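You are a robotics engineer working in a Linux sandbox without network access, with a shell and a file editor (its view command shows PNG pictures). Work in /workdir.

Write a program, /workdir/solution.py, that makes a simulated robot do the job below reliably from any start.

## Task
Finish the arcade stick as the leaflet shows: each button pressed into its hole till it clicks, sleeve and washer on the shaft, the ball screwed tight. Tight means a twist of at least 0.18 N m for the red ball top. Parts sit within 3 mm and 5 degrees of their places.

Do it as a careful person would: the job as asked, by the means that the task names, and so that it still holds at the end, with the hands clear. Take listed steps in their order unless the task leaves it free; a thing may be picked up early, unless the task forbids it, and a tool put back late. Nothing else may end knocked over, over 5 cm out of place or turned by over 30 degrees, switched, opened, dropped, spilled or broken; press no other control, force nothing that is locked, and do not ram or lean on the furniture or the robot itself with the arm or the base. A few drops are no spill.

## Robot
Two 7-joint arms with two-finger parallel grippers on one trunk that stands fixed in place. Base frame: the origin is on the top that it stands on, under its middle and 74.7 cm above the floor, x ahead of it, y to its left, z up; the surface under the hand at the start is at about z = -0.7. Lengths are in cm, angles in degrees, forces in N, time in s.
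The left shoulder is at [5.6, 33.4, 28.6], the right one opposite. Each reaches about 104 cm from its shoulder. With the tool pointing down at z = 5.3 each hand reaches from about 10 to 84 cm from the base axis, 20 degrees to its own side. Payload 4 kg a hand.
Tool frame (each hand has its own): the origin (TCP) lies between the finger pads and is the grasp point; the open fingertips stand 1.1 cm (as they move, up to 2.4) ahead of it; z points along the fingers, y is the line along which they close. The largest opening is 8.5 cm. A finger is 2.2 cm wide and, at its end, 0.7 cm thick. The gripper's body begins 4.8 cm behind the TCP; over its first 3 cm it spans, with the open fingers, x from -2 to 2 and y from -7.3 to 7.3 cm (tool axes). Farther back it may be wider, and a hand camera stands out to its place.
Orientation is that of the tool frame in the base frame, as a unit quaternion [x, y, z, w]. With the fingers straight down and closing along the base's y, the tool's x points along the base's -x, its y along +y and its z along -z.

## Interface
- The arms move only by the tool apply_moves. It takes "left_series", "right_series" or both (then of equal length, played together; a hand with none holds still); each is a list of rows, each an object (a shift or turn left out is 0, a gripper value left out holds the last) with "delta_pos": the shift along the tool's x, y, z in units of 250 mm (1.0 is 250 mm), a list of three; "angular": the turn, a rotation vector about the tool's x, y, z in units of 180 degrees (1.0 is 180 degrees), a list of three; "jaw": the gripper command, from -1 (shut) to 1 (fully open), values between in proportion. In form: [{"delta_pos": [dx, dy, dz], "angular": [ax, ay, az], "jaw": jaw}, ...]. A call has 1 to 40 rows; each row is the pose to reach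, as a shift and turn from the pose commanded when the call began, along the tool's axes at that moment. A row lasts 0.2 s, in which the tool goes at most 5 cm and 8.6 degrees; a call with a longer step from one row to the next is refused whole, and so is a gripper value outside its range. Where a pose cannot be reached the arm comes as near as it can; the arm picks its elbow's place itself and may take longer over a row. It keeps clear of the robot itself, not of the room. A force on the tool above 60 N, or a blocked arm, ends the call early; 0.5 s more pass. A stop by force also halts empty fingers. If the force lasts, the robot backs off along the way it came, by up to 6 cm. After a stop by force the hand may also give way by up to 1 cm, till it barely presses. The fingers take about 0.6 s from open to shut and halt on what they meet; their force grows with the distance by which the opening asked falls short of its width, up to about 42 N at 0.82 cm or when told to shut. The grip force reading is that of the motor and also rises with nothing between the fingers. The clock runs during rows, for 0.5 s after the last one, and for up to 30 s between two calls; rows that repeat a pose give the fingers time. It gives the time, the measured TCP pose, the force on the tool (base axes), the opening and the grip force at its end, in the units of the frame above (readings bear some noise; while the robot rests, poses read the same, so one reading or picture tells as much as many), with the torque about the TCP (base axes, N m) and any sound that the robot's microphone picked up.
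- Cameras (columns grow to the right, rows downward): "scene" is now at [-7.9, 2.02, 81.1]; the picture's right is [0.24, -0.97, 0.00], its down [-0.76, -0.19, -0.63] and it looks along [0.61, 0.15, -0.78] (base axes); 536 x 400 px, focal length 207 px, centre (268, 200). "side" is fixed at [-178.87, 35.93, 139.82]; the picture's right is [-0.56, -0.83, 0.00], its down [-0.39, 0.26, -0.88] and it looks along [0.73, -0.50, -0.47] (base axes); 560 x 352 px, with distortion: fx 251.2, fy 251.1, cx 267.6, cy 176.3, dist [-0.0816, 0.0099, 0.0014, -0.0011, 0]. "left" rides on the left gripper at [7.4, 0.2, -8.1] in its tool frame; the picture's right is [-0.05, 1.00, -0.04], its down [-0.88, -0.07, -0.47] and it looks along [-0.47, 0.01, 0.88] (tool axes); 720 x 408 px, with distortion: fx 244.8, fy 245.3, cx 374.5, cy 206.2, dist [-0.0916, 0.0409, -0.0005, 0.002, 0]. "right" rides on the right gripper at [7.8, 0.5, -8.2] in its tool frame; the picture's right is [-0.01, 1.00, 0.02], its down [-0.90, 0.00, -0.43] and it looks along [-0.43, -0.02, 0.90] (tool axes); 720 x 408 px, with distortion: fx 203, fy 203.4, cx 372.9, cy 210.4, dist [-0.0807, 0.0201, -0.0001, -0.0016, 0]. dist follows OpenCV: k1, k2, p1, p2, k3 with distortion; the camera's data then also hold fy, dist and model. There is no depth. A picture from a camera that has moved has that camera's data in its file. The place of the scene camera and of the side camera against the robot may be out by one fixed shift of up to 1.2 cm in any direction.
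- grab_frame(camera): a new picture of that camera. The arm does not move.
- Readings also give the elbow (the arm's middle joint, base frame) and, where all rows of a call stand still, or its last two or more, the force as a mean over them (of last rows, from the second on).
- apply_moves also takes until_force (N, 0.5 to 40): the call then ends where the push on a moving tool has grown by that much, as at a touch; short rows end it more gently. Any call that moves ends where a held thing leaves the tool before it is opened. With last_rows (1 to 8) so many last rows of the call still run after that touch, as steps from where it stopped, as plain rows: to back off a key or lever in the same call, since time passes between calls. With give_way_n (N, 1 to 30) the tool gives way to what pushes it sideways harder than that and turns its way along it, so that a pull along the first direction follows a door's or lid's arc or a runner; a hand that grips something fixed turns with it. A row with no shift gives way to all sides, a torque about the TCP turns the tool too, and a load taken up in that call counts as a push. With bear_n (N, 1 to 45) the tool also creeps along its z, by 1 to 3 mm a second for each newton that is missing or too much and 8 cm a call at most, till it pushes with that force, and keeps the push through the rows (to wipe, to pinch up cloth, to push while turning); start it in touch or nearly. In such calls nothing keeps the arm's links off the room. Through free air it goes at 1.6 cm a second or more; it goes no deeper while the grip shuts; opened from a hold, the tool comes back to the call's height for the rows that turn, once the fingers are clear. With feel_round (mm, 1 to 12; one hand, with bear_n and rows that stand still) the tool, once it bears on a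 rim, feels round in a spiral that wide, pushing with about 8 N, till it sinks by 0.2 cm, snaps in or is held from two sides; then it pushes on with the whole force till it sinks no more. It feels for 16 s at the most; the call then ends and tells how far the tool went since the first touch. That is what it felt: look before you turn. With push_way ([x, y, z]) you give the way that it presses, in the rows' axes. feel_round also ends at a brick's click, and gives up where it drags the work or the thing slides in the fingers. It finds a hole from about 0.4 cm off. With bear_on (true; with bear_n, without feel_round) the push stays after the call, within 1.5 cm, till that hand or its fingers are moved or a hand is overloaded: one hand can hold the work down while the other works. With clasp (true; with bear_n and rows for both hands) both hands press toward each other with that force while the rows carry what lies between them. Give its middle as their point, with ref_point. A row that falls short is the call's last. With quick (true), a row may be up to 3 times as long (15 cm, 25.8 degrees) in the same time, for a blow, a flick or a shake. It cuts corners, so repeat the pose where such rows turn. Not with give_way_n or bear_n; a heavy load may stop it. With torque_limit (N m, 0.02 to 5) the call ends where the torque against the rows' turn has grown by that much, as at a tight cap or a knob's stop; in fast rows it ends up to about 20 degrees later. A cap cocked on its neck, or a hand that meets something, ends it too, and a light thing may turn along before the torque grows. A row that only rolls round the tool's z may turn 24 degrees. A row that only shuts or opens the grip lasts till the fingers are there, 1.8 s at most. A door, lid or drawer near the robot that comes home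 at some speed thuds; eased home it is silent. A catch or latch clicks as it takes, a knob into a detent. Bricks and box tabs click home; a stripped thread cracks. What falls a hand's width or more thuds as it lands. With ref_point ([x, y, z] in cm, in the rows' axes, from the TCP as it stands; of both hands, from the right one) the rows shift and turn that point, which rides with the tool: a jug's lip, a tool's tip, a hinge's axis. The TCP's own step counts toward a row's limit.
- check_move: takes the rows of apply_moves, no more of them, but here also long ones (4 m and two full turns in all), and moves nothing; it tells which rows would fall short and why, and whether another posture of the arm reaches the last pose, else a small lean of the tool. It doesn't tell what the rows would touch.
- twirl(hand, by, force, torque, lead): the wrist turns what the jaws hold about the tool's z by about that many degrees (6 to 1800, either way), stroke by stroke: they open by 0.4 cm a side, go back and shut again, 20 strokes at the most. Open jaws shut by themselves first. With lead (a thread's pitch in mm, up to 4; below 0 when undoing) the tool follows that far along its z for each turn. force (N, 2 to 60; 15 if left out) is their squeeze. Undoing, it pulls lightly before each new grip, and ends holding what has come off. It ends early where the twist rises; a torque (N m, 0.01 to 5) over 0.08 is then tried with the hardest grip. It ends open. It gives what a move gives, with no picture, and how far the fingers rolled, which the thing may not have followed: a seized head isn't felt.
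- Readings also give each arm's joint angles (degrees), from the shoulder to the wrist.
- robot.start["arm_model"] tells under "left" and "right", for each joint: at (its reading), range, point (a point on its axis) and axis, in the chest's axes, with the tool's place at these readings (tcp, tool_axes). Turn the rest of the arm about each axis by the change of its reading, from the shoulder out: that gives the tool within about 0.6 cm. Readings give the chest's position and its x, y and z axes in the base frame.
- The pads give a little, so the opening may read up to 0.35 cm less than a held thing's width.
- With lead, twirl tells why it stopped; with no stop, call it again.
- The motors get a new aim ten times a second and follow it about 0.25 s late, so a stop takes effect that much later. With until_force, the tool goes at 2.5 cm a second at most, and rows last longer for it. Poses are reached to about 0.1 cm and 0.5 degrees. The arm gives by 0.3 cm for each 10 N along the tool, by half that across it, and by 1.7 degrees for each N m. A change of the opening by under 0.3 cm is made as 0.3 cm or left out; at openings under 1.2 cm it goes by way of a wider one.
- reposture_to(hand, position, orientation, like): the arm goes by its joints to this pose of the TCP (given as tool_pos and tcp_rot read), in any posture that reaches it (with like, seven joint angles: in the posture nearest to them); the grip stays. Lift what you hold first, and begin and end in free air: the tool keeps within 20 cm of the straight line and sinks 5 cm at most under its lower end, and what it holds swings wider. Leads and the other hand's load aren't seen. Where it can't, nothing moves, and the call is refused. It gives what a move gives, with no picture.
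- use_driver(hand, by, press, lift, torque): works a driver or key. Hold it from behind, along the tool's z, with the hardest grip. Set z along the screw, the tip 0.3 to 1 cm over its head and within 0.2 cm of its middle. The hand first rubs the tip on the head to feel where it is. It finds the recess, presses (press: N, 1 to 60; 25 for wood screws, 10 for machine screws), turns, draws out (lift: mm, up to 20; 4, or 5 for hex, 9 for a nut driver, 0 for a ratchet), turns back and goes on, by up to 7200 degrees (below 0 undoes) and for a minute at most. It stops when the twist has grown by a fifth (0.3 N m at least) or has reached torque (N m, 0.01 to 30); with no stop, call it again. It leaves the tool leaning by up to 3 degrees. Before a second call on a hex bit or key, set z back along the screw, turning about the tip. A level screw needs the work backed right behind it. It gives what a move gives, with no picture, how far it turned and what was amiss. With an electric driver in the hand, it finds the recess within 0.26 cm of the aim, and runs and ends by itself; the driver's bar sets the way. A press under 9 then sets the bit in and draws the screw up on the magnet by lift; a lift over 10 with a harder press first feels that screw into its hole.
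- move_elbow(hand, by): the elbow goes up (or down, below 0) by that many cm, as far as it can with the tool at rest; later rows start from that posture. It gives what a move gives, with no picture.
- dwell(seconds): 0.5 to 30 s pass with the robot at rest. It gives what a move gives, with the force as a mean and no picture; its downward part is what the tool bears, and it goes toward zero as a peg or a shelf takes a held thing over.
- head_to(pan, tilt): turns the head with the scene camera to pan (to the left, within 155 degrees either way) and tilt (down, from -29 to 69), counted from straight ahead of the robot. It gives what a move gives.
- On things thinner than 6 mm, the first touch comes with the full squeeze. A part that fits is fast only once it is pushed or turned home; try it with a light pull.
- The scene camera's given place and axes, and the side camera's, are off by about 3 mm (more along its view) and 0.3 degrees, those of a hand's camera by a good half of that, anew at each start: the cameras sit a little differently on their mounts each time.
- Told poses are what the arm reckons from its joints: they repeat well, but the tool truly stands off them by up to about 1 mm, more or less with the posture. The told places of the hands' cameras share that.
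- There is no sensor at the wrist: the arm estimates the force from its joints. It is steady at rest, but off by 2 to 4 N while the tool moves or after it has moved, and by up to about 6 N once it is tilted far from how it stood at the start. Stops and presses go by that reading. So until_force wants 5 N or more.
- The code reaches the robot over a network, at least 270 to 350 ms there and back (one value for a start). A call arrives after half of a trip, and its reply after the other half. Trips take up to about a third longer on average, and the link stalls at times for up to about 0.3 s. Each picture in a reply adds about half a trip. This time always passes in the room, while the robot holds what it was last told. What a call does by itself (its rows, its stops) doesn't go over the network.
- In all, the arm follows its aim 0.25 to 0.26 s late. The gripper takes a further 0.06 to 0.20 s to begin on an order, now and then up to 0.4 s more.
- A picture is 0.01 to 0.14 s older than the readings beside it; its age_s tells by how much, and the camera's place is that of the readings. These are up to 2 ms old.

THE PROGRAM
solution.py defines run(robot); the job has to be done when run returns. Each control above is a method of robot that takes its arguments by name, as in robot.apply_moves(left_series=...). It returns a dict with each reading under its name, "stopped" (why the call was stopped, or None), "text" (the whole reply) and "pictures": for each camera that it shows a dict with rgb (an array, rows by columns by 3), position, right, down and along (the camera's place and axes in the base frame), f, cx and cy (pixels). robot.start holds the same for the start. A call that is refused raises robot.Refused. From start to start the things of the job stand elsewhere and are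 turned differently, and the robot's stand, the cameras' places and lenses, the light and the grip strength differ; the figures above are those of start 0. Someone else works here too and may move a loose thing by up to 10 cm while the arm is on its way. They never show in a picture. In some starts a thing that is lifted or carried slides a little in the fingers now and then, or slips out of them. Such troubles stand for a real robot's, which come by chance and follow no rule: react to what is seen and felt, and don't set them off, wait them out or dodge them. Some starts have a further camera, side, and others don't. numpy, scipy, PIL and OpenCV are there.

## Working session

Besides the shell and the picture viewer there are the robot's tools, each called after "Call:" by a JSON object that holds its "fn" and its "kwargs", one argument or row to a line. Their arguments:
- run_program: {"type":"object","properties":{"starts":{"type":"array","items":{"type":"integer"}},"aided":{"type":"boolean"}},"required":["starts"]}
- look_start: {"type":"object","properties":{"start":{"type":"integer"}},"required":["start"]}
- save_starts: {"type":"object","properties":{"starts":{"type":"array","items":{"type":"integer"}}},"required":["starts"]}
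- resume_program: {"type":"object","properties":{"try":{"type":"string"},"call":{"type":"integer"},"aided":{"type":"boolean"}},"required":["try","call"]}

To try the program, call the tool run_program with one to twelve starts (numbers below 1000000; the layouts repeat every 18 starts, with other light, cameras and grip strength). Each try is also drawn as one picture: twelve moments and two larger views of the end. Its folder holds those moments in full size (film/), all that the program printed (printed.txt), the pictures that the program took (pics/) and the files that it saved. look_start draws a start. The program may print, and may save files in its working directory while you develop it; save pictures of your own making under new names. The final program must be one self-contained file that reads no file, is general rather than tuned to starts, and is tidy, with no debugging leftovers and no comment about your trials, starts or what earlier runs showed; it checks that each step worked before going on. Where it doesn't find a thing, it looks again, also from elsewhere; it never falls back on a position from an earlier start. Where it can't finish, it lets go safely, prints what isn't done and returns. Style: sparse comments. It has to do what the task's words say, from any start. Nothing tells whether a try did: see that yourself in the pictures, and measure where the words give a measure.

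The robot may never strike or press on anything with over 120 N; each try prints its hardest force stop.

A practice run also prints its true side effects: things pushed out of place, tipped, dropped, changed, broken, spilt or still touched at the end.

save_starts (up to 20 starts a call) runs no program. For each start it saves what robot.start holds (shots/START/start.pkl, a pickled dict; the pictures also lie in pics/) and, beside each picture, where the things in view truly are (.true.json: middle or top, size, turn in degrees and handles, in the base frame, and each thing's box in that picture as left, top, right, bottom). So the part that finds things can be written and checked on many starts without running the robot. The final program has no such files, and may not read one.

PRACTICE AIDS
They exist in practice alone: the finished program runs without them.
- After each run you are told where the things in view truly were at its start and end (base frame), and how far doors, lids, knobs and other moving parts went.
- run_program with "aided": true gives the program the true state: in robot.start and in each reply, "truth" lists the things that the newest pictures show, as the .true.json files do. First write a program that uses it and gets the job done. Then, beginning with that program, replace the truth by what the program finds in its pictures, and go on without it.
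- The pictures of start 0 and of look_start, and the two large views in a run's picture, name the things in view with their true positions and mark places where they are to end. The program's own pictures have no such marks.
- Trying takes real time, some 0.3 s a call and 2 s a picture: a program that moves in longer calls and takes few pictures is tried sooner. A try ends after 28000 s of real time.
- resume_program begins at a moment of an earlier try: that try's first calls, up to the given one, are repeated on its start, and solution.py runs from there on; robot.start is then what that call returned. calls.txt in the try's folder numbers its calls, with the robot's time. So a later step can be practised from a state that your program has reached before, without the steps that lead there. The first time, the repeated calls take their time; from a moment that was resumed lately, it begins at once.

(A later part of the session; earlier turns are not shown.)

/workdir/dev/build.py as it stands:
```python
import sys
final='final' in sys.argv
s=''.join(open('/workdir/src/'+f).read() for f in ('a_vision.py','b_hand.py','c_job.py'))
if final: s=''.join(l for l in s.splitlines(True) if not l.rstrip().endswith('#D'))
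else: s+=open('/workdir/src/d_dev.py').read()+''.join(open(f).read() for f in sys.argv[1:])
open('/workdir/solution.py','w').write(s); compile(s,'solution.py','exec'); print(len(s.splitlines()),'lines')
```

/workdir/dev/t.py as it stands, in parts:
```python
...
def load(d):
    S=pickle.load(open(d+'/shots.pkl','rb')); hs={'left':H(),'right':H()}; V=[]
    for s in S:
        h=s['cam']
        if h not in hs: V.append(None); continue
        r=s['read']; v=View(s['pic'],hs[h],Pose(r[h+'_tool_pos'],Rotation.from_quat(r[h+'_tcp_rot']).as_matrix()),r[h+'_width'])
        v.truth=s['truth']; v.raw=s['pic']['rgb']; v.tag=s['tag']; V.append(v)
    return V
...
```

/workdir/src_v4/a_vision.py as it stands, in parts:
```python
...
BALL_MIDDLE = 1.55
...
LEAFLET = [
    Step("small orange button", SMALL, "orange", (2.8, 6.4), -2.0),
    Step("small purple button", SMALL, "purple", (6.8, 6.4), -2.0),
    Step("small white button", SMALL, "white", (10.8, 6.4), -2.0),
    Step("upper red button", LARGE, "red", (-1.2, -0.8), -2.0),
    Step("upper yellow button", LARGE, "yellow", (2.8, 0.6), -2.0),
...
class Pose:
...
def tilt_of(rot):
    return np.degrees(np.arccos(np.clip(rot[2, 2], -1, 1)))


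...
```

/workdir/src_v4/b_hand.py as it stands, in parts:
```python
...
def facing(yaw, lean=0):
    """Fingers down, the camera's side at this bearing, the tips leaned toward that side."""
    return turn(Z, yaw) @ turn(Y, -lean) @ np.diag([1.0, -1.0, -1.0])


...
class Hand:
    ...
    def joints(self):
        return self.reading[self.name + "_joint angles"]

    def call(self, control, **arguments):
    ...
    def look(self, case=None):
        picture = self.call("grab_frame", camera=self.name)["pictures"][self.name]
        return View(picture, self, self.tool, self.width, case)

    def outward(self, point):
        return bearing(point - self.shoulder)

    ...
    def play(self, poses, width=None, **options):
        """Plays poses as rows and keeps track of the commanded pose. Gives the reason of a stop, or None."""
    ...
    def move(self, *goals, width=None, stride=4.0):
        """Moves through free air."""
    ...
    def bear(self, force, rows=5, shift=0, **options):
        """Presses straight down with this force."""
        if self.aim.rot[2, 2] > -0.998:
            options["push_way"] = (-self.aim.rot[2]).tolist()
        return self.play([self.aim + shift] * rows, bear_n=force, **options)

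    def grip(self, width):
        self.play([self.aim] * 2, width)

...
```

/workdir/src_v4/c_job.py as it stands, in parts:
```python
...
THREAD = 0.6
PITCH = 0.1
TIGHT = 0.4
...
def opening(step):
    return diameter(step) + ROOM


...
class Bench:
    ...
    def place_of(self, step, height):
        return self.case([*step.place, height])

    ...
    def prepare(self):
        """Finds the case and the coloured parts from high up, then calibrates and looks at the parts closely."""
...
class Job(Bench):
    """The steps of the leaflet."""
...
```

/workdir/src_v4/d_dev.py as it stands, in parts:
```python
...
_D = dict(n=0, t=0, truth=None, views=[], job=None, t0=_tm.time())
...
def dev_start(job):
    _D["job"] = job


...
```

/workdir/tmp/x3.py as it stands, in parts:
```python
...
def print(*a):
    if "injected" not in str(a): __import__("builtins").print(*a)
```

Call:
{"fn": "run_program", "kwargs": {
  "starts": [54,55,56,57,58,59,60,61,62]
}}

```text
start 54: the program ran to its end; ended at 898 s after 385 calls; force stops 0; side effects: none; picture: runs/024_start54/film.png
truly, at the start (base frame, cm): arcade stick case middle [55.6, -3.3, 3.7], turned 135.0 degrees; shaft sleeve middle [67.6, -29.2, 1.5], turned 140.0 degrees; dust washer middle [75.3, -26.8, 0.7], turned 137.0 degrees; large red button middle [31.1, 17.8, 1.4], turned -13.0 degrees; large yellow button middle [24.7, 11.3, 1.4], turned 139.0 degrees; large green button middle [36.6, 19.8, 1.4], turned -110.0 degrees; large blue button middle [39.0, 28.5, 1.4], turned 162.0 degrees; large white button middle [39.6, 16.3, 1.4], turned -2.0 degrees; large red button middle [31.3, 6.9, 1.4], turned -4.0 degrees; large yellow button middle [36.8, 10.9, 1.4], turned -4.0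 degrees; large green button middle [43.8, 19.8, 1.4], turned -151.0 degrees; small orange button middle [77.1, -15.6, 1.4], turned 78.0 degrees; small purple button middle [64.4, -21.9, 1.4], turned -38.0 degrees; small white button middle [72.3, -19.6, 1.4], turned -65.0 degrees; red ball top middle [81.0, -24.0, 1.5], turned -43.0 degrees; button tray middle [35.4, 16.2, -0.2], turned 137.0 degrees
truly, at the end (base frame, cm): arcade stick case middle [55.6, -3.4, 3.7], turned 135.0 degrees; shaft sleeve middle [63.3, -8.7, 5.5], turned -162.0 degrees; dust washer middle [63.3, -8.6, 3.9], turned -168.0 degrees; large red button middle [56.2, 1.2, 3.5], turned 40.0 degrees; large yellow button middle [53.4, 4.1, 3.5], turned 163.0 degrees; large green button middle [51.1, 7.3, 3.5], turned -145.0 degrees; large blue button middle [48.0, 4.3, 3.5], turned 82.0 degrees; large white button middle [60.0, -0.7, 3.5], turned 55.0 degrees; large red button middle [57.0, -3.7, 3.5], turned 10.0 degrees; large yellow button middle [53.2, -1.8, 3.5], turned -4.0 degrees; large green button middle [50.4, 1.0, 3.5], turned -92.0 degrees; small orange button middle [49.0, -5.9, 3.5], turned 146.0 degrees; small purple button middle [46.2, -3.0, 3.5], turned -82.0 degrees; small white button middle [43.4, -0.2, 3.5], turned -50.0 degrees; red ball top middle [63.3, -8.7, 8.8], turned -18.0 degrees; arcade stick leaflet middle [33.4, -26.5, 12.5], turned 149.0 degrees
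done 14 sim 898 real 1093 cpu 38 MB 187

start 55: the program ran to its end; ended at 931 s after 390 calls; force stops 0; side effects: none; picture: runs/024_start55/film.png
truly, at the start (base frame, cm): arcade stick case middle [50.6, -8.2, 4.3], turned 133.0 degrees; shaft sleeve middle [70.6, -34.6, 2.1], turned -138.0 degrees; dust washer middle [76.2, -26.3, 1.4], turned -53.0 degrees; large red button middle [36.1, 14.6, 2.1], turned 167.0 degrees; large yellow button middle [27.5, 15.5, 2.1], turned -151.0 degrees; large green button middle [31.8, 11.5, 2.1], turned -113.0 degrees; large blue button middle [48.1, 23.2, 1.6], turned -124.0 degrees; large white button middle [30.7, 3.8, 2.1], turned 120.0 degrees; large red button middle [25.6, 8.6, 2.1], turned 61.0 degrees; large yellow button middle [48.5, 15.6, 1.6], turned -69.0 degrees; large green button middle [34.3, 19.2, 2.1], turned -142.0 degrees; small orange button middle [77.0, -14.6, 2.1], turned 139.0 degrees; small purple button middle [67.4, -26.6, 2.1], turned 130.0 degrees; small white button middle [72.0, -22.5, 2.1], turned -75.0 degrees; red ball top middle [79.1, -19.9, 2.1], turned -60.0 degrees; button tray middle [33.4, 14.4, 0.5], turned 136.0 degrees
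truly, at the end (base frame, cm): arcade stick case middle [50.6, -8.1, 4.3], turned 133.0 degrees; shaft sleeve middle [58.2, -13.6, 6.1], turned -102.0 degrees; dust washer middle [58.2, -13.6, 4.6], turned -29.0 degrees; large red button middle [52.0, -8.5, 4.1], turned -134.0 degrees; large yellow button middle [48.7, -0.6, 4.1], turned 172.0 degrees; large green button middle [45.6, -3.5, 4.1], turned -117.0 degrees; large blue button middle [43.3, -0.2, 4.1], turned 145.0 degrees; large white button middle [55.2, -5.5, 4.1], turned -180.0 degrees; large red button middle [51.4, -3.6, 4.1], turned 118.0 degrees; large yellow button middle [48.3, -6.5, 4.1], turned -74.0 degrees; large green button middle [46.4, 2.7, 4.1], turned 152.0 degrees; small orange button middle [44.0, -10.4, 4.1], turned 120.0 degrees; small purple button middle [41.3, -7.5, 4.1], turned 105.0 degrees; small white button middle [38.6, -4.5, 4.1], turned -98.0 degrees; red ball top middle [58.2, -13.7, 9.4], turned -72.0 degrees; arcade stick leaflet middle [30.6, -26.6, 13.2], turned 128.0 degrees
done 14 sim 931 real 1172 cpu 37 MB 184

start 56: the program ran to its end; ended at 897 s after 390 calls; force stops 0; side effects: none; picture: runs/024_start56/film.png
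truly, at the start (base frame, cm): arcade stick case middle [56.9, -10.5, 4.0], turned 132.0 degrees; shaft sleeve middle [64.2, -41.0, 1.8], turned 44.0 degrees; dust washer middle [72.1, -37.1, 1.0], turned 88.0 degrees; large red button middle [31.6, 11.1, 1.7], turned 113.0 degrees; large yellow button middle [30.2, 2.6, 1.7], turned 93.0 degrees; large green button middle [26.1, 5.6, 1.7], turned -89.0 degrees; large blue button middle [42.4, 20.2, 1.7], turned -12.0 degrees; large white button middle [41.7, 7.9, 1.7], turned 61.0 degrees; large red button middle [35.5, 4.9, 1.7], turned 98.0 degrees; large yellow button middle [35.3, 16.4, 1.7], turned -136.0 degrees; large green button middle [45.3, 11.3, 1.7], turned -83.0 degrees; small orange button middle [74.7, -28.1, 1.7], turned -155.0 degrees; small purple button middle [67.4, -32.8, 1.7], turned -106.0 degrees; small white button middle [63.7, -34.2, 1.7], turned 40.0 degrees; red ball top middle [77.1, -33.6, 1.7], turned 139.0 degrees; arcade stick leaflet middle [28.4, -28.5, 12.8], turned 129.0 degrees
truly, at the end (base frame, cm): arcade stick case middle [56.9, -10.6, 4.0], turned 132.0 degrees; shaft sleeve middle [64.4, -16.3, 5.8], turned 31.0 degrees; dust washer middle [64.4, -16.3, 4.2], turned 118.0 degrees; large red button middle [57.8, -6.0, 3.8], turned 160.0 degrees; large yellow button middle [54.6, -8.9, 3.8], turned 105.0 degrees; large green button middle [51.9, -5.9, 3.8], turned -127.0 degrees; large blue button middle [49.7, -2.5, 3.8], turned -80.0 degrees; large white button middle [61.5, -8.1, 3.8], turned -8.0 degrees; large red button middle [58.3, -10.9, 3.8], turned 83.0 degrees; large yellow button middle [55.1, -3.0, 3.8], turned 162.0 degrees; large green button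 middle [52.9, 0.4, 3.8], turned -152.0 degrees; small orange button middle [50.3, -12.7, 3.8], turned -135.0 degrees; small purple button middle [47.6, -9.7, 3.8], turned -117.0 degrees; small white button middle [44.9, -6.8, 3.8], turned 19.0 degrees; red ball top middle [64.4, -16.2, 9.1], turned 137.0 degrees; arcade stick leaflet middle [28.4, -28.5, 12.8], turned 129.0 degrees
done 14 sim 897 real 1127 cpu 36 MB 185

start 57: the program ran to its end; ended at 916 s after 384 calls; force stops 0; side effects: none; picture: runs/024_start57/film.png
truly, at the start (base frame, cm): arcade stick case middle [50.6, -4.0, 3.4], turned 41.0 degrees; shaft sleeve middle [57.1, -32.5, 1.2], turned 130.0 degrees; dust washer middle [65.4, -26.4, 0.5], turned 116.0 degrees; large red button middle [22.6, 11.2, 1.2], turned 174.0 degrees; large yellow button middle [39.7, 24.4, 1.2], turned 83.0 degrees; large green button middle [27.1, 17.4, 1.2], turned 3.0 degrees; large blue button middle [34.8, 16.9, 1.2], turned 164.0 degrees; large white button middle [30.1, 22.3, 1.2], turned 14.0 degrees; large red button middle [26.7, 3.9, 1.2], turned 83.0 degrees; large yellow button middle [48.9, 19.1, 0.7], turned 47.0 degrees; large green button middle [30.1, 12.5, 1.2], turned -10.0 degrees; small orange button middle [54.8, -23.1, 1.2], turned 1.0 degrees; small purple button middle [64.7, -15.1, 1.2], turned 128.0 degrees; small white button middle [61.7, -20.3, 1.2], turned -46.0 degrees; red ball top middle [69.9, -20.4, 1.2], turned -4.0 degrees; arcade stick leaflet middle [24.7, -22.5, 12.3], turned 123.0 degrees
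truly, at the end (base frame, cm): arcade stick case middle [50.6, -4.0, 3.4], turned 41.0 degrees; shaft sleeve middle [44.8, -11.4, 5.2], turned 124.0 degrees; dust washer middle [44.8, -11.4, 3.7], turned 164.0 degrees; large red button middle [55.1, -5.0, 3.2], turned 156.0 degrees; large yellow button middle [58.1, -2.4, 3.2], turned 39.0 degrees; large green button middle [61.6, -0.2, 3.2], turned -121.0 degrees; large blue button middle [58.8, 3.0, 3.2], turned -158.0 degrees; large white button middle [53.0, -8.7, 3.2], turned -144.0 degrees; large red button middle [50.2, -5.4, 3.2], turned 108.0 degrees; large yellow button middle [52.3, -1.8, 3.2], turned -28.0 degrees; large green button middle [55.3, 0.9, 3.2], turned 57.0 degrees; small orange button middle [48.5, 2.6, 3.2], turned 98.0 degrees; small purple button middle [51.5, 5.3, 3.2], turned -138.0 degrees; small white button middle [54.6, 7.9, 3.2], turned -21.0 degrees; red ball top middle [44.8, -11.4, 8.6], turned -3.0 degrees; teal t-shirt middle [71.9, -57.1, 3.4], its own corners (two of the hem, then the upper outer ends) [[78.5, -50.4, -0.7], [72.3, -59.1, -0.8], [69.6, -42.1, 0.2], [81.0, -57.1, -0.9]], the middle of its top edge [61.5, -61.9, -0.5], 12% lying open
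done 14 sim 916 real 1141 cpu 36 MB 184

start 58: the simulator could not run this start; take another

start 59: the program ran to its end; ended at 911 s after 387 calls; force stops 0; side effects: none; picture: runs/024_start59/film.png
truly, at the start (base frame, cm): arcade stick case middle [54.5, -1.8, 4.1], turned -34.0 degrees; shaft sleeve middle [70.4, -32.8, 1.9], turned -98.0 degrees; dust washer middle [76.0, -24.8, 1.1], turned -38.0 degrees; large red button middle [24.8, 7.6, 1.9], turned -3.0 degrees; large yellow button middle [37.7, 12.0, 1.9], turned 128.0 degrees; large green button middle [27.1, 12.3, 1.9], turned -146.0 degrees; large blue button middle [42.5, 26.7, 1.4], turned 120.0 degrees; large white button middle [37.0, 21.2, 1.9], turned -16.0 degrees; large red button middle [28.7, 4.1, 1.9], turned 5.0 degrees; large yellow button middle [30.6, 19.1, 1.9], turned -65.0 degrees; large green button middle [34.1, 6.8, 1.9], turned 52.0 degrees; small orange button middle [68.4, -21.5, 1.9], turned -174.0 degrees; small purple button middle [63.4, -26.4, 1.9], turned -10.0 degrees; small white button middle [74.8, -12.3, 1.9], turned -24.0 degrees; red ball top middle [80.7, -20.4, 1.9], turned -139.0 degrees; arcade stick leaflet middle [34.1, -24.6, 13.0], turned 143.0 degrees
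truly, at the end (base frame, cm): arcade stick case middle [54.5, -1.8, 4.1], turned -34.0 degrees; shaft sleeve middle [45.9, 1.8, 5.9], turned -111.0 degrees; dust washer middle [45.9, 1.8, 4.3], turned 8.0 degrees; large red button middle [54.8, -6.4, 3.9], turned 100.0 degrees; large yellow button middle [57.2, -2.9, 3.9], turned 157.0 degrees; large green button middle [61.1, -11.4, 3.9], turned -126.0 degrees; large blue button middle [63.5, -7.8, 3.9], turned 36.0 degrees; large white button middle [50.7, -5.4, 3.9], turned -91.0 degrees; large red button middle [53.1, -1.8, 3.9], turned 20.0 degrees; large yellow button middle [58.1, -8.7, 3.9], turned 170.0 degrees; large green button middle [60.5, -5.1, 3.9], turned 62.0 degrees; small orange button middle [60.4, 2.0, 3.9], turned -112.0 degrees; small purple button middle [63.7, -0.3, 3.9], turned -71.0 degrees; small white button middle [67.0, -2.5, 3.9], turned -78.0 degrees; red ball top middle [45.8, 1.8, 9.2], turned -100.0 degrees; arcade stick leaflet middle [34.1, -24.6, 13.0], turned 143.0 degrees
done 14 sim 911 real 1129 cpu 36 MB 186

start 60: the program ran to its end; ended at 913 s after 386 calls; force stops 0; side effects: none; picture: runs/024_start60/film.png
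truly, at the start (base frame, cm): arcade stick case middle [55.5, -9.1, 4.2], turned -133.0 degrees; shaft sleeve middle [68.1, -37.1, 2.0], turned 132.0 degrees; dust washer middle [72.8, -34.8, 1.2], turned -72.0 degrees; large red button middle [41.1, 17.6, 2.0], turned -178.0 degrees; large yellow button middle [35.1, 16.1, 2.0], turned -137.0 degrees; large green button middle [50.3, 18.6, 2.0], turned 81.0 degrees; large blue button middle [44.0, 13.8, 2.0], turned 128.0 degrees; large white button middle [29.9, 9.5, 2.0], turned -72.0 degrees; large red button middle [27.6, 16.4, 2.0], turned -35.0 degrees; large yellow button middle [43.6, 22.4, 2.0], turned 113.0 degrees; large green button middle [35.3, 9.2, 2.0], turned 14.0 degrees; small orange button middle [63.5, -33.4, 2.0], turned 64.0 degrees; small purple button middle [69.1, -30.7, 2.0], turned -14.0 degrees; small white button middle [76.2, -23.5, 2.0], turned 141.0 degrees; red ball top middle [79.4, -32.3, 2.0], turned -8.0 degrees; button tray middle [38.1, 15.1, 0.3], turned 115.0 degrees
truly, at the end (base frame, cm): arcade stick case middle [55.5, -9.1, 4.2], turned -132.0 degrees; shaft sleeve middle [60.4, -1.1, 6.0], turned 142.0 degrees; dust washer middle [60.4, -1.0, 4.4], turned -26.0 degrees; large red button middle [55.7, -7.7, 4.0], turned -140.0 degrees; large yellow button middle [48.2, -11.6, 4.0], turned 174.0 degrees; large green button middle [45.0, -14.2, 4.0], turned 134.0 degrees; large blue button middle [48.2, -17.1, 4.0], turned 169.0 degrees; large white button middle [52.5, -4.8, 4.0], turned -52.0 degrees; large red button middle [50.9, -8.7, 4.0], turned -135.0 degrees; large yellow button middle [54.0, -11.6, 4.0], turned 78.0 degrees; large green button middle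 [51.3, -14.5, 4.0], turned -55.0 degrees; small orange button middle [58.3, -15.5, 4.0], turned 74.0 degrees; small purple button middle [55.6, -18.5, 4.0], turned 5.0 degrees; small white button middle [52.9, -21.4, 4.0], turned 136.0 degrees; red ball top middle [60.4, -1.1, 9.3], turned 58.0 degrees; teal t-shirt middle [74.7, -61.7, 4.2], its own corners (two of the hem, then the upper outer ends) [[81.6, -55.3, 0.1], [75.1, -63.8, -0.1], [73.1, -46.6, 1.0], [83.8, -62.2, -0.1]], the middle of its top edge [64.1, -66.0, 0.3], 12% lying open
done 14 sim 913 real 1150 cpu 38 MB 186

start 61: the program ran to its end; ended at 930 s after 393 calls; force stops 0; side effects: none; picture: runs/024_start61/film.png
truly, at the start (base frame, cm): arcade stick case middle [45.6, -5.4, 3.5], turned 139.0 degrees; shaft sleeve middle [66.6, -31.8, 1.3], turned 111.0 degrees; dust washer middle [71.9, -24.6, 0.6], turned 119.0 degrees; large red button middle [24.6, 17.9, 1.3], turned -132.0 degrees; large yellow button middle [33.1, 10.1, 1.3], turned 6.0 degrees; large green button middle [32.1, 20.7, 1.3], turned -119.0 degrees; large blue button middle [27.4, 6.0, 1.3], turned -152.0 degrees; large white button middle [21.5, 12.3, 1.3], turned -80.0 degrees; large red button middle [37.9, 21.2, 1.3], turned 166.0 degrees; large yellow button middle [36.3, 16.4, 1.3], turned 173.0 degrees; large green button middle [34.9, 25.4, 1.3], turned 95.0 degrees; small orange button middle [59.4, -25.9, 1.3], turned 82.0 degrees; small purple button middle [70.5, -13.7, 1.3], turned -120.0 degrees; small white button middle [66.7, -21.7, 1.3], turned 47.0 degrees; red ball top middle [75.5, -16.5, 1.3], turned 57.0 degrees; arcade stick leaflet middle [27.9, -24.3, 12.4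], turned 133.0 degrees
truly, at the end (base frame, cm): arcade stick case middle [45.6, -5.4, 3.5], turned 139.0 degrees; shaft sleeve middle [53.7, -10.1, 5.3], turned 100.0 degrees; dust washer middle [53.8, -10.1, 3.8], turned 143.0 degrees; large red button middle [45.9, -0.8, 3.3], turned -177.0 degrees; large yellow button middle [43.1, -4.1, 3.3], turned -86.0 degrees; large green button middle [40.1, -1.4, 3.3], turned -103.0 degrees; large blue button middle [37.4, 1.6, 3.3], turned -147.0 degrees; large white button middle [49.8, -2.4, 3.3], turned -165.0 degrees; large red button middle [47.0, -5.6, 3.3], turned -169.0 degrees; large yellow button middle [42.9, 1.8, 3.3], turned 154.0 degrees; large green button middle [40.2, 4.9, 3.3], turned 48.0 degrees; small orange button middle [39.3, -8.4, 3.3], turned 51.0 degrees; small purple button middle [36.3, -5.8, 3.3], turned -169.0 degrees; small white button middle [33.2, -3.2, 3.3], turned 25.0 degrees; red ball top middle [53.7, -10.1, 8.7], turned 16.0 degrees
done 14 sim 930 real 1160 cpu 42 MB 185

start 62: the program ran to its end; ended at 1020 s after 410 calls; force stops 0; side effects: none; picture: runs/024_start62/film.png
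truly, at the start (base frame, cm): arcade stick case middle [56.1, 3.6, 3.5], turned 140.0 degrees; shaft sleeve middle [71.7, -26.6, 1.3], turned -98.0 degrees; dust washer middle [76.7, -23.4, 0.5], turned -39.0 degrees; large red button middle [36.2, 23.9, 1.3], turned -18.0 degrees; large yellow button middle [33.3, 6.2, 1.3], turned 78.0 degrees; large green button middle [38.6, 18.5, 1.3], turned -151.0 degrees; large blue button middle [30.2, 20.8, 1.3], turned -29.0 degrees; large white button middle [37.5, 12.5, 1.3], turned 126.0 degrees; large red button middle [21.8, 5.4, 1.3], turned 56.0 degrees; large yellow button middle [29.5, 2.9, 1.3], turned -147.0 degrees; large green button middle [27.6, 12.9, 1.3], turned 36.0 degrees; small orange button middle [72.4, -19.5, 1.3], turned 10.0 degrees; small purple button middle [66.6, -22.9, 1.3], turned 78.0 degrees; small white button middle [77.6, -10.8, 1.3], turned -104.0 degrees; red ball top middle [81.8, -20.5, 1.3], turned 164.0 degrees; button tray middle [31.3, 13.4, -0.4], turned 143.0 degrees
truly, at the end (base frame, cm): arcade stick case middle [62.8, 5.8, 3.5], turned 142.0 degrees; shaft sleeve middle [71.2, 1.6, 5.3], turned -74.0 degrees; dust washer middle [71.1, 1.7, 3.7], turned -68.0 degrees; large red button middle [64.2, 5.7, 3.3], turned -90.0 degrees; large yellow button middle [59.7, 12.9, 3.3], turned 42.0 degrees; large green button middle [57.1, 9.5, 3.3], turned -154.0 degrees; large blue button middle [54.3, 12.5, 3.3], turned -10.0 degrees; large white button middle [66.9, 9.1, 3.3], turned -167.0 degrees; large red button middle [62.9, 10.5, 3.3], turned -164.0 degrees; large yellow button middle [60.2, 7.1, 3.3], turned -167.0 degrees; large green button middle [56.9, 15.9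, 3.3], turned -3.0 degrees; small orange button middle [56.6, 2.5, 3.3], turned 41.0 degrees; small purple button middle [53.5, 5.0, 3.3], turned 63.0 degrees; small white button middle [50.3, 7.4, 3.3], turned -141.0 degrees; red ball top middle [71.1, 1.6, 8.6], turned 179.0 degrees; arcade stick leaflet middle [32.8, -25.7, 12.4], turned 131.0 degrees
The ball top: it is not tight.
done 14 sim 1020 real 1219 cpu 38 MB 192
```

```bash
cd /workdir && awk '/===== ball/{on=1} on' runs/024_start62/log.txt | cut -c1-260; grep -h "MISHAP\|EVENT" runs/024_start*/log.txt | cut -c1-200
```

```text
357 666s ===== ball top
357 666s candidates [[1.04 [81.74 -20.38 -0.57]]]
357 666s plan right 1.21 twist 0.00 z [0.30 0.05 -0.95] gap 9.00 9.00 strain 0.10
360 670s above [[0.96 [81.66 -20.40 -0.65]]]
360 670s plan right 1.62 twist -15.05 z [0.31 -0.03 -0.95] gap 9.00 0.50 strain 0.12
362 673s near [81.66 -20.36 -0.44] [-0.01 0.04 0.21] [0.93 0.86] 
362 673s has_cap [0.58 0.16]
362 673s hole 0.02 [0.32 -0.90 0.30]
362 673s rivals 0.89 []
366 678s held [-0.59 -0.00 2.80] slide 0.00 0.72 0.72 
370 687s held [-0.59 -0.00 2.80] slide 0.10 0.74 0.90 
370 687s track_case [-0.01 -0.00 0.00] -0.02 0.80
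372 691s feel 3.96
373 697s felt [-0.01 -0.12 3.94] stopped in row 5 (right hand): it sank and bears again, or is held from two sides; the commanded pose is now the measured one
373 697s inserted 3.94 0.33 [-1.80 -2.20 1.40]
374 702s EVENT None  [right hand out of reach, approached as far as the arm can] [70.90 1.45 10.46]
375 703s pull 0.30 0.00 [8.00 2.00 -2.90]
376 704s pull 0.45 0.00 [7.40 1.70 -5.00]
377 705s pull 0.60 0.00 [6.70 1.50 -5.90]
378 706s pull 0.75 0.01 [6.60 1.70 -8.10]
381 711s EVENT None  [right hand out of reach, approached as far as the arm can] [70.61 1.26 12.64]
382 711s in_place 0.86 [-0.07 -0.04 0.30] red 
383 715s EVENT None  [right hand out of reach, approached as far as the arm can] [70.95 1.17 15.21]
384 716s EVENT None  [right hand out of reach, approached as far as the arm can] [70.90 1.10 13.80]
387 752s twirl 140.00 [-0.29 -0.31 2.85] the grip shut on nothing 
388 754s EVENT None  [right hand out of reach, approached as far as the arm can] [70.60 0.83 17.62]
389 754s in_place 0.77 [0.01 -0.06 0.85] red 
391 760s MISHAP it is not tight
393 763s seek_case [62.79 5.46 3.64] 0.85
393 763s plan left 1.02 twist 0.00 z [0.28 -0.14 -0.95] gap 6.39 9.00 strain 0.00
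396 776s track_case [0.15 -0.06 -0.00] -0.02 0.68
397 776s in_place 0.90 [-0.01 0.03 0.54] red 
402 846s twirl 311.00 [0.05 0.57 -0.14] None 
403 906s twirl 998.00 [0.16 0.56 -0.16] None 
404 966s twirl 1718.00 [-0.05 0.70 -0.34] None 
405 1008s twirl 2114.00 [-0.10 0.59 -0.42] the twist at the wrist rose to the torque asked for 
407 1010s in_place 0.42 [-0.00 0.01 1.07] red 
374 702s EVENT None  [right hand out of reach, approached as far as the arm can] [70.90 1.45 10.46]
381 711s EVENT None  [right hand out of reach, approached as far as the arm can] [70.61 1.26 12.64]
383 715s EVENT None  [right hand out of reach, approached as far as the arm can] [70.95 1.17 15.21]
384 716s EVENT None  [right hand out of reach, approached as far as the arm can] [70.90 1.10 13.80]
388 754s EVENT None  [right hand out of reach, approached as far as the arm can] [70.60 0.83 17.62]
391 760s MISHAP it is not tight
```

View /workdir/runs/024_start62/film.png

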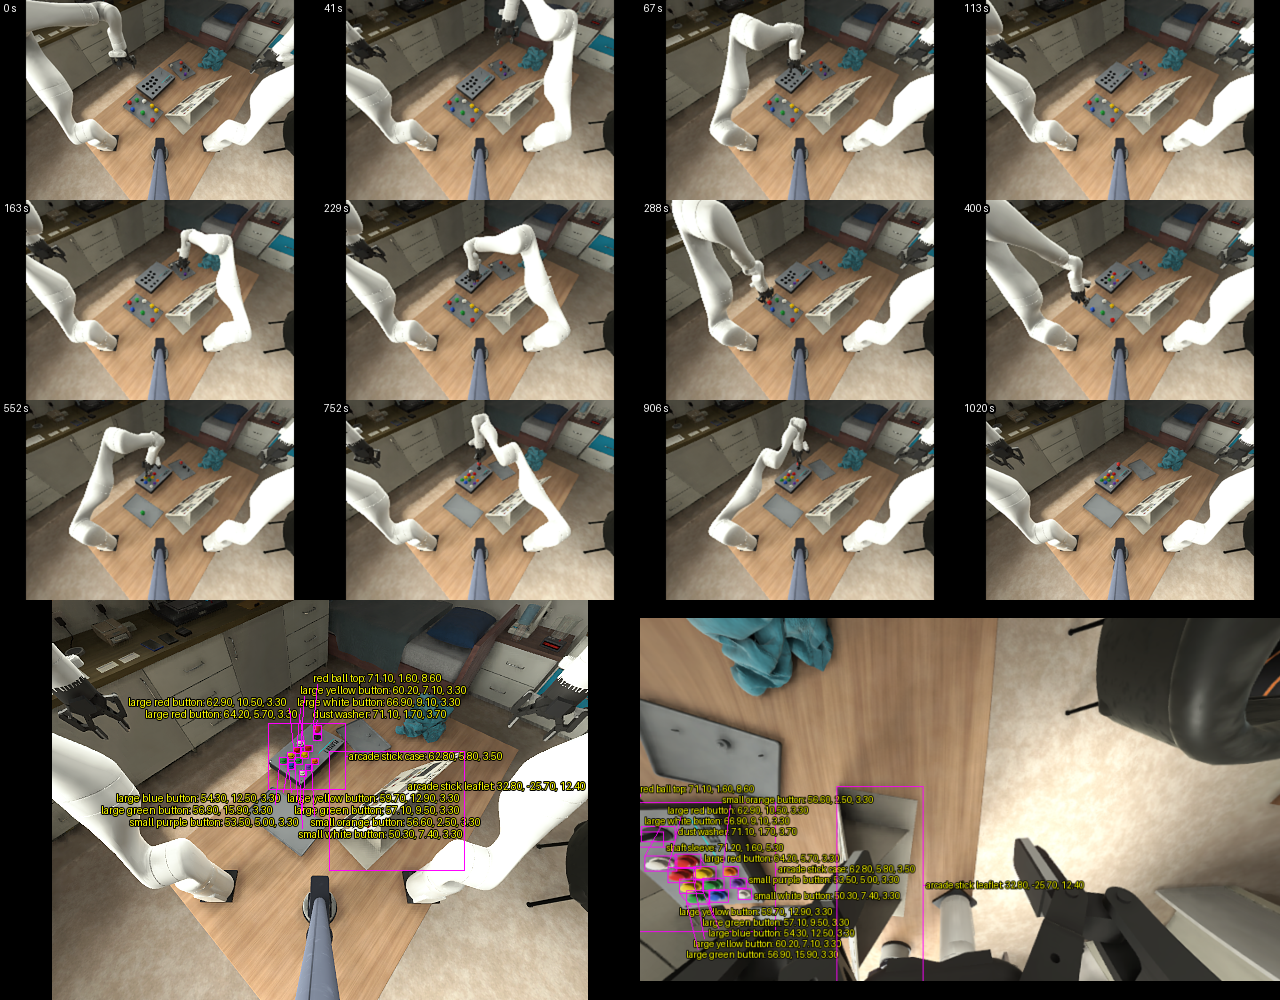

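```bash
cd /workdir && awk '$1>=366' runs/024_start62/moves.txt | cut -c1-250; python3 - <<'E'
import pickle
s=pickle.load(open('/workdir/shots/0/start.pkl','rb'))
import numpy as np
np.set_printoptions(precision=2,suppress=True)
for k,v in s['arm_model']['left'].items(): print(k,np.array(v))
E
```

```text
367 680.50 r apply 4 [81.34 -20.39 4.47] yaw -6 F [-0.60 0.00 -1.90] w 3.40 [14 65 7 48 -1 49 -16]    
368 684.10 r apply 14 [70.94 -6.44 11.36] yaw 28 F [1.20 0.00 -0.20] w 3.40 [20 50 -2 66 0 44 6]    
369 686.60 r apply 8 [70.85 1.08 12.46] yaw 28 F [-0.90 1.00 -0.40] w 3.40 [27 54 0 56 0 51 0]    
371 688.20 r apply 1 [70.89 1.07 12.09] yaw 28 F [-1.00 0.50 0.10] w 3.40 [27 54 0 56 0 50 0]    
372 691.10 r apply 10 [70.87 1.03 10.54] yaw 28 F [-2.00 -1.50 5.30] w 3.40 [27 55 0 57 0 48 0] {'until_force': 7}   
373 697.20 r apply 5 [70.79 0.94 10.51] yaw 28 F [-1.80 -2.20 1.40] w 3.40 [27 54 0 60 1 45 0] {'bear_n': 8, 'feel_round': 3, 'push_way': [-0.31062997563851336, -0.0010188986686257126, 0.950530367784386]} stopped in row 5 (right hand): it sank and be
374 701.90 r apply 15 [70.90 1.45 10.46] yaw -55 F [6.70 1.60 0.80] w 3.40 [36 80 27 1 -7 97 -88]    [right hand out of reach, approached as far as the arm can]
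375 703.00 r apply 1 [70.90 1.45 10.46] yaw -55 F [8.00 2.00 -2.90] w 3.40 [36 80 27 1 -7 97 -88]    
376 704.00 r apply 1 [70.90 1.44 10.46] yaw -55 F [7.40 1.70 -5.00] w 3.40 [36 80 27 1 -7 97 -88]    
377 705.00 r apply 1 [70.88 1.42 10.46] yaw -55 F [6.70 1.50 -5.90] w 3.40 [36 80 27 1 -7 97 -88]    
378 706.00 r apply 1 [70.87 1.38 10.47] yaw -55 F [6.60 1.70 -8.10] w 3.40 [36 80 27 1 -7 97 -88]    
379 707.00 r apply 1 [70.87 1.38 10.46] yaw -55 F [4.30 0.60 -0.70] w 3.40 [36 79 26 4 -6 96 -87]    
380 709.30 r apply 2 [70.86 1.38 10.45] yaw -55 F [0.30 0.10 -1.00] w 3.96 [36 79 26 4 -6 96 -87]    
381 710.90 r apply 5 [70.61 1.26 12.64] yaw -55 F [1.30 -1.60 -0.60] w 3.96 [36 78 31 2 -11 98 -87]    [right hand out of reach, approached as far as the arm can]
383 714.60 r apply 11 [70.95 1.17 15.21] yaw 13 F [1.00 -0.10 -0.60] w 4.68 [28 75 17 1 -16 99 -14]    [right hand out of reach, approached as far as the arm can]
384 716.00 r apply 4 [70.90 1.10 13.80] yaw 17 F [0.10 -0.30 -0.50] w 4.68 [28 76 17 2 -17 98 -10]    [right hand out of reach, approached as far as the arm can]
385 717.60 r apply 2 [70.88 1.09 13.76] yaw 17 F [0.50 -0.20 -0.30] w 0.00 [28 76 17 2 -17 98 -10]    
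386 719.50 r apply 5 [70.91 1.09 13.26] yaw 17 F [-0.30 -2.00 6.90] w 0.00 [29 73 17 8 -16 94 -9] {'bear_n': 6}   
387 752.00 r twirl 0 [70.85 0.92 13.29] yaw 50 F [0.80 0.40 0.60] w 0.00 [28 71 11 14 -10 90 23] {'by': 720, 'force': 20, 'torque': 0.4, 'lead': 1.0} the grip shut on nothing  
388 754.00 r apply 5 [70.60 0.83 17.62] yaw 50 F [0.40 -0.40 -1.40] w 0.00 [28 73 16 2 -15 100 22]    [right hand out of reach, approached as far as the arm can]
390 757.70 r apply 10 [59.17 -5.33 33.92] yaw 28 F [0.20 -0.90 -0.10] w 0.00 [33 43 19 36 -13 100 6]    
391 759.70 r repos 0 [59.11 -5.28 34.01] yaw 28 F [0.60 -1.60 0.10] w 0.00 [27 43 0 34 0 101 0] {'like': [27.899759799953856, 44.58389041934467, 0.0, 33.6739056252619, 0.0, 101.74220395539342, 2.3026501270333573e-15]}   
392 762.90 r apply 9 [61.27 4.50 20.58] yaw 34 F [0.30 -0.10 0.10] w 8.52 [33 56 0 33 0 89 0]    
394 768.90 r apply 21 [42.75 -59.37 34.02] yaw -35 F [0.20 -0.80 -1.30] w 8.52 [-19 19 23 77 -8 84 8]    
395 775.60 l apply 24 [70.76 1.23 15.49] yaw -26 F [0.00 -2.40 -1.70] w 4.75 [23 51 -5 57 5 53 -2]    
398 778.50 l apply 3 [71.00 1.10 15.95] yaw -26 F [0.40 -2.80 -2.60] w 4.75 [25 74 -4 2 3 100 0]    
399 780.70 l apply 5 [71.06 1.02 10.34] yaw -27 F [0.80 -1.00 -2.00] w 4.75 [26 79 0 1 0 98 0]    
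400 782.50 l apply 2 [71.04 1.00 10.34] yaw -27 F [0.70 -1.20 -1.60] w 3.48 [26 79 0 1 0 98 0]    
401 784.30 l apply 5 [71.04 1.00 10.33] yaw -27 F [-3.00 1.10 6.20] w 3.48 [26 78 0 2 0 98 0] {'bear_n': 6}   
402 845.50 l twirl 0 [71.25 1.53 10.30] yaw 227 F [-0.50 -2.20 -2.40] w 5.04 [26 76 8 8 -7 94 107] {'by': 720, 'force': 20, 'torque': 0.4, 'lead': 1.0}   
403 905.70 l twirl 0 [71.36 1.52 10.28] yaw -76 F [0.20 -2.40 -2.20] w 4.99 [25 77 1 5 -1 96 50] {'by': 720, 'force': 20, 'torque': 0.4, 'lead': 1.0}   
404 966.00 l twirl 0 [71.15 1.66 10.10] yaw -77 F [0.70 -2.10 -3.70] w 5.04 [25 73 0 15 0 89 50] {'by': 720, 'force': 20, 'torque': 0.4, 'lead': 1.0}   
405 1008.00 l twirl 0 [71.10 1.55 10.02] yaw -64 F [-0.40 -3.00 -2.00] w 5.04 [25 72 0 17 0 88 38] {'by': 720, 'force': 20, 'torque': 0.4, 'lead': 1.0} the twist at the wrist rose to the torque asked for  
406 1010.00 l apply 5 [70.95 1.63 15.45] yaw -64 F [0.40 -1.80 -1.70] w 5.04 [25 74 2 2 -2 101 38]    
408 1013.90 l apply 12 [60.37 6.74 34.14] yaw -26 F [-0.10 -2.60 -2.30] w 5.04 [27 45 7 32 -5 103 2]    
409 1015.30 l repos 0 [60.21 6.89 34.07] yaw -26 F [0.00 -1.60 -2.50] w 5.04 [25 44 0 34 0 101 0] {'like': [26.07446252229848, 45.11457621564283, 0.0, 32.62628878583172, 0.0, 102.25913499852545, 3.202747275603793e-15]}   
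410 1019.50 l apply 16 [42.42 59.34 34.04] yaw 35 F [1.40 -2.90 -1.20] w 5.04 [-21 19 21 77 -7 84 7]    
at [-45.43  20.61 -80.81  96.67  20.52  80.48 141.72]
range [[-175.  175.]
 [-126.  126.]
 [-175.  175.]
 [   2.  145.]
 [-175.  175.]
 [-117.  117.]
 [-175.  175.]]
point [[  6.    33.   -12.83]
 [  5.62  33.38   0.  ]
 [ 10.36  39.1   19.7 ]
 [ 15.21  43.88  39.61]
 [ 31.01  30.65  36.4 ]
 [ 39.19  24.16  34.66]
 [ 39.17  24.11  17.91]]
axis [[ 0.    0.   -1.  ]
 [-0.71  0.7   0.  ]
 [ 0.25  0.25  0.94]
 [ 0.53  0.77 -0.35]
 [ 0.77 -0.61 -0.16]
 [ 0.62  0.78 -0.  ]
 [-0.   -0.   -1.  ]]
slides [False False False False False False False]
tcp [39.17 24.08  3.71]
tool_axes [[-1.  0.  0.]
 [ 0.  1. -0.]
 [-0. -0. -1.]]
```

```bash
cd /workdir && cat dev/mkresume.py; sed -n 355,400p runs/024_start62/calls.txt | cut -c1-120 | tail -12; grep -rh "out of reach" runs/*/printed.txt | cut -c1-600 | head -5
```

```text
import sys,re,subprocess
d,n=sys.argv[1],int(sys.argv[2])
st=[l for l in open('/workdir/runs/%s/states.txt'%d) if int(l.split()[0])<=n][-1]
state=eval(st.split(' ',1)[1])
if not state['ground']:
    l=[l for l in open('/workdir/runs/%s/log.txt'%d) if ' stock ' in l][0]
    state['ground']=[[float(x) for x in m[1].split()] for m in re.findall(r'([\d.]+) \[([-\d. ]+)\]',l) if float(m[0])>.7]
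open('/workdir/tmp/xr.py','w').write('''

def _prep(job):
    dev_restore(job, %r)
    job.ground = np.vstack([job.ground, [job.place_of(s, 0) for s in LEAFLET]])
Job.prepare = _prep
'''%state)
print('state of call',st.split()[0],'done',state['done'])
subprocess.run(['python3','/workdir/dev/build.py','/workdir/tmp/xr.py',*sys.argv[3:]])
389 754.4 s grab_frame
390 757.7 s apply_moves
391 759.7 s reposture_to
392 762.9 s apply_moves
393 763.2 s grab_frame
394 768.9 s apply_moves
395 775.6 s apply_moves
396 776.0 s grab_frame
397 776.5 s grab_frame
398 778.5 s apply_moves
399 780.7 s apply_moves
400 782.5 s apply_moves
right hand out of reach, approached as far as the arm can: row 10 (row 10: joint 6, 7 at its end (1 is at the shoulder); short by 2.2 cm and 0.0 degrees)
dict_keys(['stopped', 'text', 'time', 'left_tool_pos', 'left_tcp_rot', 'left_wrist_force', 'left_torque', 'left_width', 'left_grasp_force', 'left_joint angles', 'left_elbow', 'right_tool_pos', 'right_tcp_rot', 'right_wrist_force', 'right_torque', 'right_width', 'right_grasp_force', 'right_joint angles', 'right_elbow', 'right hand out of reach, approached as far as the arm can', "right joints allow a turn about the tool's z of", 'chest position', 'chest axes', 'head pan, tilt', 'truth', 'pictures'])
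go right [57.96  0.79 10.59] err [0.02 0.03 0.02] ang [-0.2   0.08 66.84] F [1.3, -0.3, -0.3] T [0.05, 0.12, 0.21] w 5.03 0.0 t 269.1 real 2.2 {'right hand out of reach, approached as far as the arm can': 'row 5 (row 5: joint 7 at its end (1 is at the shoulder); short by 0.0 cm and 5.0 degrees)'} None
go right [57.96  0.79 10.59] err [ 0.01 -0.05  0.05] ang [-0.23  0.27 72.96] F [0.6, 0.1, 2.5] T [-0.01, 0.34, -0.13] w 3.47 43.8 t 282.2 real 1.9 {'right hand out of reach, approached as far as the arm can': 'row 1 (row 1: joint 7 at its end (1 is at the shoulder); short by 0.0 cm and 4.0 degrees)'} None
go right [57.96  0.79 10.59] err [ 0.01 -0.05  0.05] ang [-0.22  0.28 76.96] F [0.4, -0.7, 1.9] T [0.24, 0.23, 0.06] w 3.47 44.0 t 283.2 real 2.1 {'right hand out of reach, approached as far as the arm can': 'row 1 (row 1: joint 7 at its end (1 is at the shoulder); short by 0.0 cm and 4.0 degrees)'} None
```

```bash
cd /workdir && cat > tmp/x5.py <<'E'


def run(robot):
    job = Job(robot); dev_start(job); job.prepare()
    hand = job.hands[1]
    def say(tag):
        r = hand.reading
        print(tag, hand.tool.pos, "aim", hand.aim.pos, "tilt %.1f" % tilt_of(-hand.tool.rot), [r[k] for k in r if "reach" in k], r["stopped"], "commanded" in r["text"])
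    say("start")
    hand.move(hand.aim + 5.5 * Z, stride=1.2); say("up")
    print(hand.reading["text"])
    hand.play([hand.aim] * 2); say("still")
    hand.play([hand.aim] * 2); say("still")
    step = LEAFLET[13]
    middle = job.place_of(step, step.seat + THREAD + BALL_MIDDLE + 1.25)
    tool = Pose(middle, facing(hand.outward(middle)))
    print(middle)
    hand.move(tool + 5.5 * Z, width=opening(step)); say("over")
    hand.play([hand.aim] * 2); say("still")
    hand.move(tool, stride=1.2); say("down")
    print(hand.reading["text"])
    hand.play([hand.aim] * 2); say("still")
    hand.move(tool, stride=1.2); say("down")
    hand.play([hand.aim] * 2); say("still")
E
python3 dev/mkresume.py 024_start62 380 tmp/x5.py
```

```text
1689 lines
state of call 357 done 13
```

Call:
{"fn": "resume_program", "kwargs": {
  "try": "024_start62",
  "call": 380,
  "aided": true
}}

```text
start 62: the program ran to its end; ended at 724 s after 9 calls; force stops 0; side effects: none; picture: runs/025_start62/film.png
truly, at the start (base frame, cm): arcade stick case middle [56.1, 3.6, 3.5], turned 140.0 degrees; shaft sleeve middle [71.7, -26.6, 1.3], turned -98.0 degrees; dust washer middle [76.7, -23.4, 0.5], turned -39.0 degrees; large red button middle [36.2, 23.9, 1.3], turned -18.0 degrees; large yellow button middle [33.3, 6.2, 1.3], turned 78.0 degrees; large green button middle [38.6, 18.5, 1.3], turned -151.0 degrees; large blue button middle [30.2, 20.8, 1.3], turned -29.0 degrees; large white button middle [37.5, 12.5, 1.3], turned 126.0 degrees; large red button middle [21.8, 5.4, 1.3], turned 56.0 degrees; large yellow button middle [29.5, 2.9, 1.3], turned -147.0 degrees; large green button middle [27.6, 12.9, 1.3], turned 36.0 degrees; small orange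 button middle [72.4, -19.5, 1.3], turned 10.0 degrees; small purple button middle [66.6, -22.9, 1.3], turned 78.0 degrees; small white button middle [77.6, -10.8, 1.3], turned -104.0 degrees; red ball top middle [81.8, -20.5, 1.3], turned 164.0 degrees; button tray middle [31.3, 13.4, -0.4], turned 143.0 degrees
truly, at the end (base frame, cm): arcade stick case middle [62.9, 5.4, 3.5], turned 141.0 degrees; shaft sleeve middle [71.2, 1.0, 5.3], turned -75.0 degrees; dust washer middle [71.1, 1.1, 3.7], turned -70.0 degrees; large red button middle [64.3, 5.3, 3.3], turned -91.0 degrees; large yellow button middle [59.9, 12.6, 3.3], turned 41.0 degrees; large green button middle [57.2, 9.2, 3.3], turned -155.0 degrees; large blue button middle [54.5, 12.2, 3.3], turned -12.0 degrees; large white button middle [67.0, 8.6, 3.3], turned -168.0 degrees; large red button middle [63.0, 10.0, 3.3], turned -165.0 degrees; large yellow button middle [60.3, 6.7, 3.3], turned -168.0 degrees; large green button middle [57.2, 15.6, 3.3], turned -4.0 degrees; small orange button middle [56.7, 2.2, 3.3], turned 39.0 degrees; small purple button middle [53.6, 4.7, 3.3], turned 62.0 degrees; small white button middle [50.5, 7.3, 3.3], turned -142.0 degrees; red ball top middle [71.1, 1.0, 9.2], turned 114.0 degrees; stick parts tray middle [74.5, -20.3, 0.0], turned 123.0 degrees
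9.2, 17.9, 77.6, -6.0, 83.9, 6.1]
left_elbow: [18.6, 39.2, 68.21]
right_tool_pos: [70.67, 1.29, 12.65]
right_tcp_rot: [0.874, -0.457, 0.151, 0.073]
right_wrist_force: [1.2, -1.9, -0.4]
right_torque: [0.18, 0.07, -0.12]
right_width: 3.96
right_grasp_force: 0.1
right_joint angles: [36.4, 78.3, 27.6, 2.2, -7.8, 98.7, -87.4]
right_elbow: [39.6, -8.99, 36.81]
right hand out of reach, approached as far as the arm can: row 3 (row 3: joint 4 at its end (1 is at the shoulder); short by 1.2 cm and 0.0 degrees)
right joints allow a turn about the tool's z of: [90.0, -260.0]
chest position: [0.01, 0.01, 28.58]
chest axes: [[1.0, 0.0, 0.0], [0.0, 1.0, 0.0], [0.0, 0.0, 1.0]]
head pan, tilt: [0.1, 58.8]
still [70.66  1.26 12.61] aim [70.67  1.29 12.65] tilt 19.3 [] None False
still [70.66  1.26 12.61] aim [70.67  1.29 12.65] tilt 19.3 [] None False
[71.15  1.23 10.44]
over [70.87  1.17 15.34] aim [70.87  1.17 15.34] tilt 3.8 ['row 10 (row 10: joint 4 at its end (1 is at the shoulder); short by 0.4 cm and 7.0 degrees)'] None False
still [70.88  1.16 15.33] aim [70.87  1.17 15.34] tilt 3.8 [] None False
down [70.83  1.1  13.23] aim [70.83  1.1  13.23] tilt 2.6 ['row 3 (row 3: joint 4 at its end (1 is at the shoulder); short by 1.0 cm and 3.0 degrees)'] None False
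time: 719.5
left_tool_pos: [42.69, 59.21, 33.98]
left_tcp_rot: [0.953, 0.301, 0.001, 0.001]
left_wrist_force: [0.1, -2.3, -2.4]
left_torque: [0.35, 0.09, 0.15]
left_width: 0.0
left_grasp_force: 31.9
left_joint angles: [-23.6, 19.2, 17.9, 77.6, -6.0, 83.9, 6.1]
left_elbow: [18.6, 39.2, 68.21]
right_tool_pos: [70.83, 1.1, 13.23]
right_tcp_rot: [0.986, 0.167, 0.022, -0.004]
right_wrist_force: [0.0, -1.4, 0.9]
right_torque: [0.28, -0.01, 0.03]
right_width: 4.68
right_grasp_force: 0.0
right_joint angles: [28.1, 76.6, 14.3, 2.3, -13.8, 98.6, -8.3]
right_elbow: [42.4, -14.2, 38.19]
right hand out of reach, approached as far as the arm can: row 3 (row 3: joint 4 at its end (1 is at the shoulder); short by 1.0 cm and 3.0 degrees)
right joints allow a turn about the tool's z of: [170.0, -180.0]
chest position: [0.01, 0.01, 28.58]
chest axes: [[1.0, 0.0, 0.0], [0.0, 1.0, 0.0], [0.0, 0.0, 1.0]]
head pan, tilt: [0.1, 58.8]
still [70.83  1.1  13.25] aim [70.83  1.1  13.23] tilt 2.6 [] None False
down [70.78  1.02 12.27] aim [70.78  1.02 12.27] tilt 2.1 ['row 2 (row 2: joint 4 at its end (1 is at the shoulder); short by 0.9 cm and 3.0 degrees)'] None False
still [70.78  1.02 12.28] aim [70.78  1.02 12.27] tilt 2.1 [] None False
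```

```bash
cd /workdir && cat > tmp/x5.py <<'E'


def run(robot):
    job = Job(robot); dev_start(job); job.prepare()
    hand = job.hands[1]
    def say(tag):
        r = hand.reading
        print(tag, hand.tool.pos, "tilt %.1f" % tilt_of(-hand.tool.rot), hand.force, hand.joints[3], [r[k] for k in r if "reach" in k], r["stopped"], r.get("fingers rolled"))
    hand.move(hand.aim + 1.5 * Z, stride=1.2)
    step = LEAFLET[13]
    middle = job.place_of(step, step.seat + THREAD + BALL_MIDDLE) + [0, -.15, 0]
    rot = facing(hand.outward(middle), 8)
    tool = Pose(middle - 1.25 * rot[:, 2], rot)
    hand.move(tool + 5.5 * Z, width=opening(step)); say("over")
    hand.move(tool, stride=1.2); say("down")
    hand.grip(0); hand.bear(6); say("bear")
    for k in range(5):
        reply = hand.call("twirl", hand=hand.name, by=720, force=20, torque=TIGHT, lead=10 * PITCH); say("twirl")
        hand.look(); print([(t["centre"], t["yaw"]) for t in _D["truth"] if "ball" in t["name"] or "case" in t["name"]])
        if reply["stopped"]: break
E
python3 dev/mkresume.py 024_start62 380 tmp/x5.py
```

```text
1685 lines
state of call 357 done 13
```

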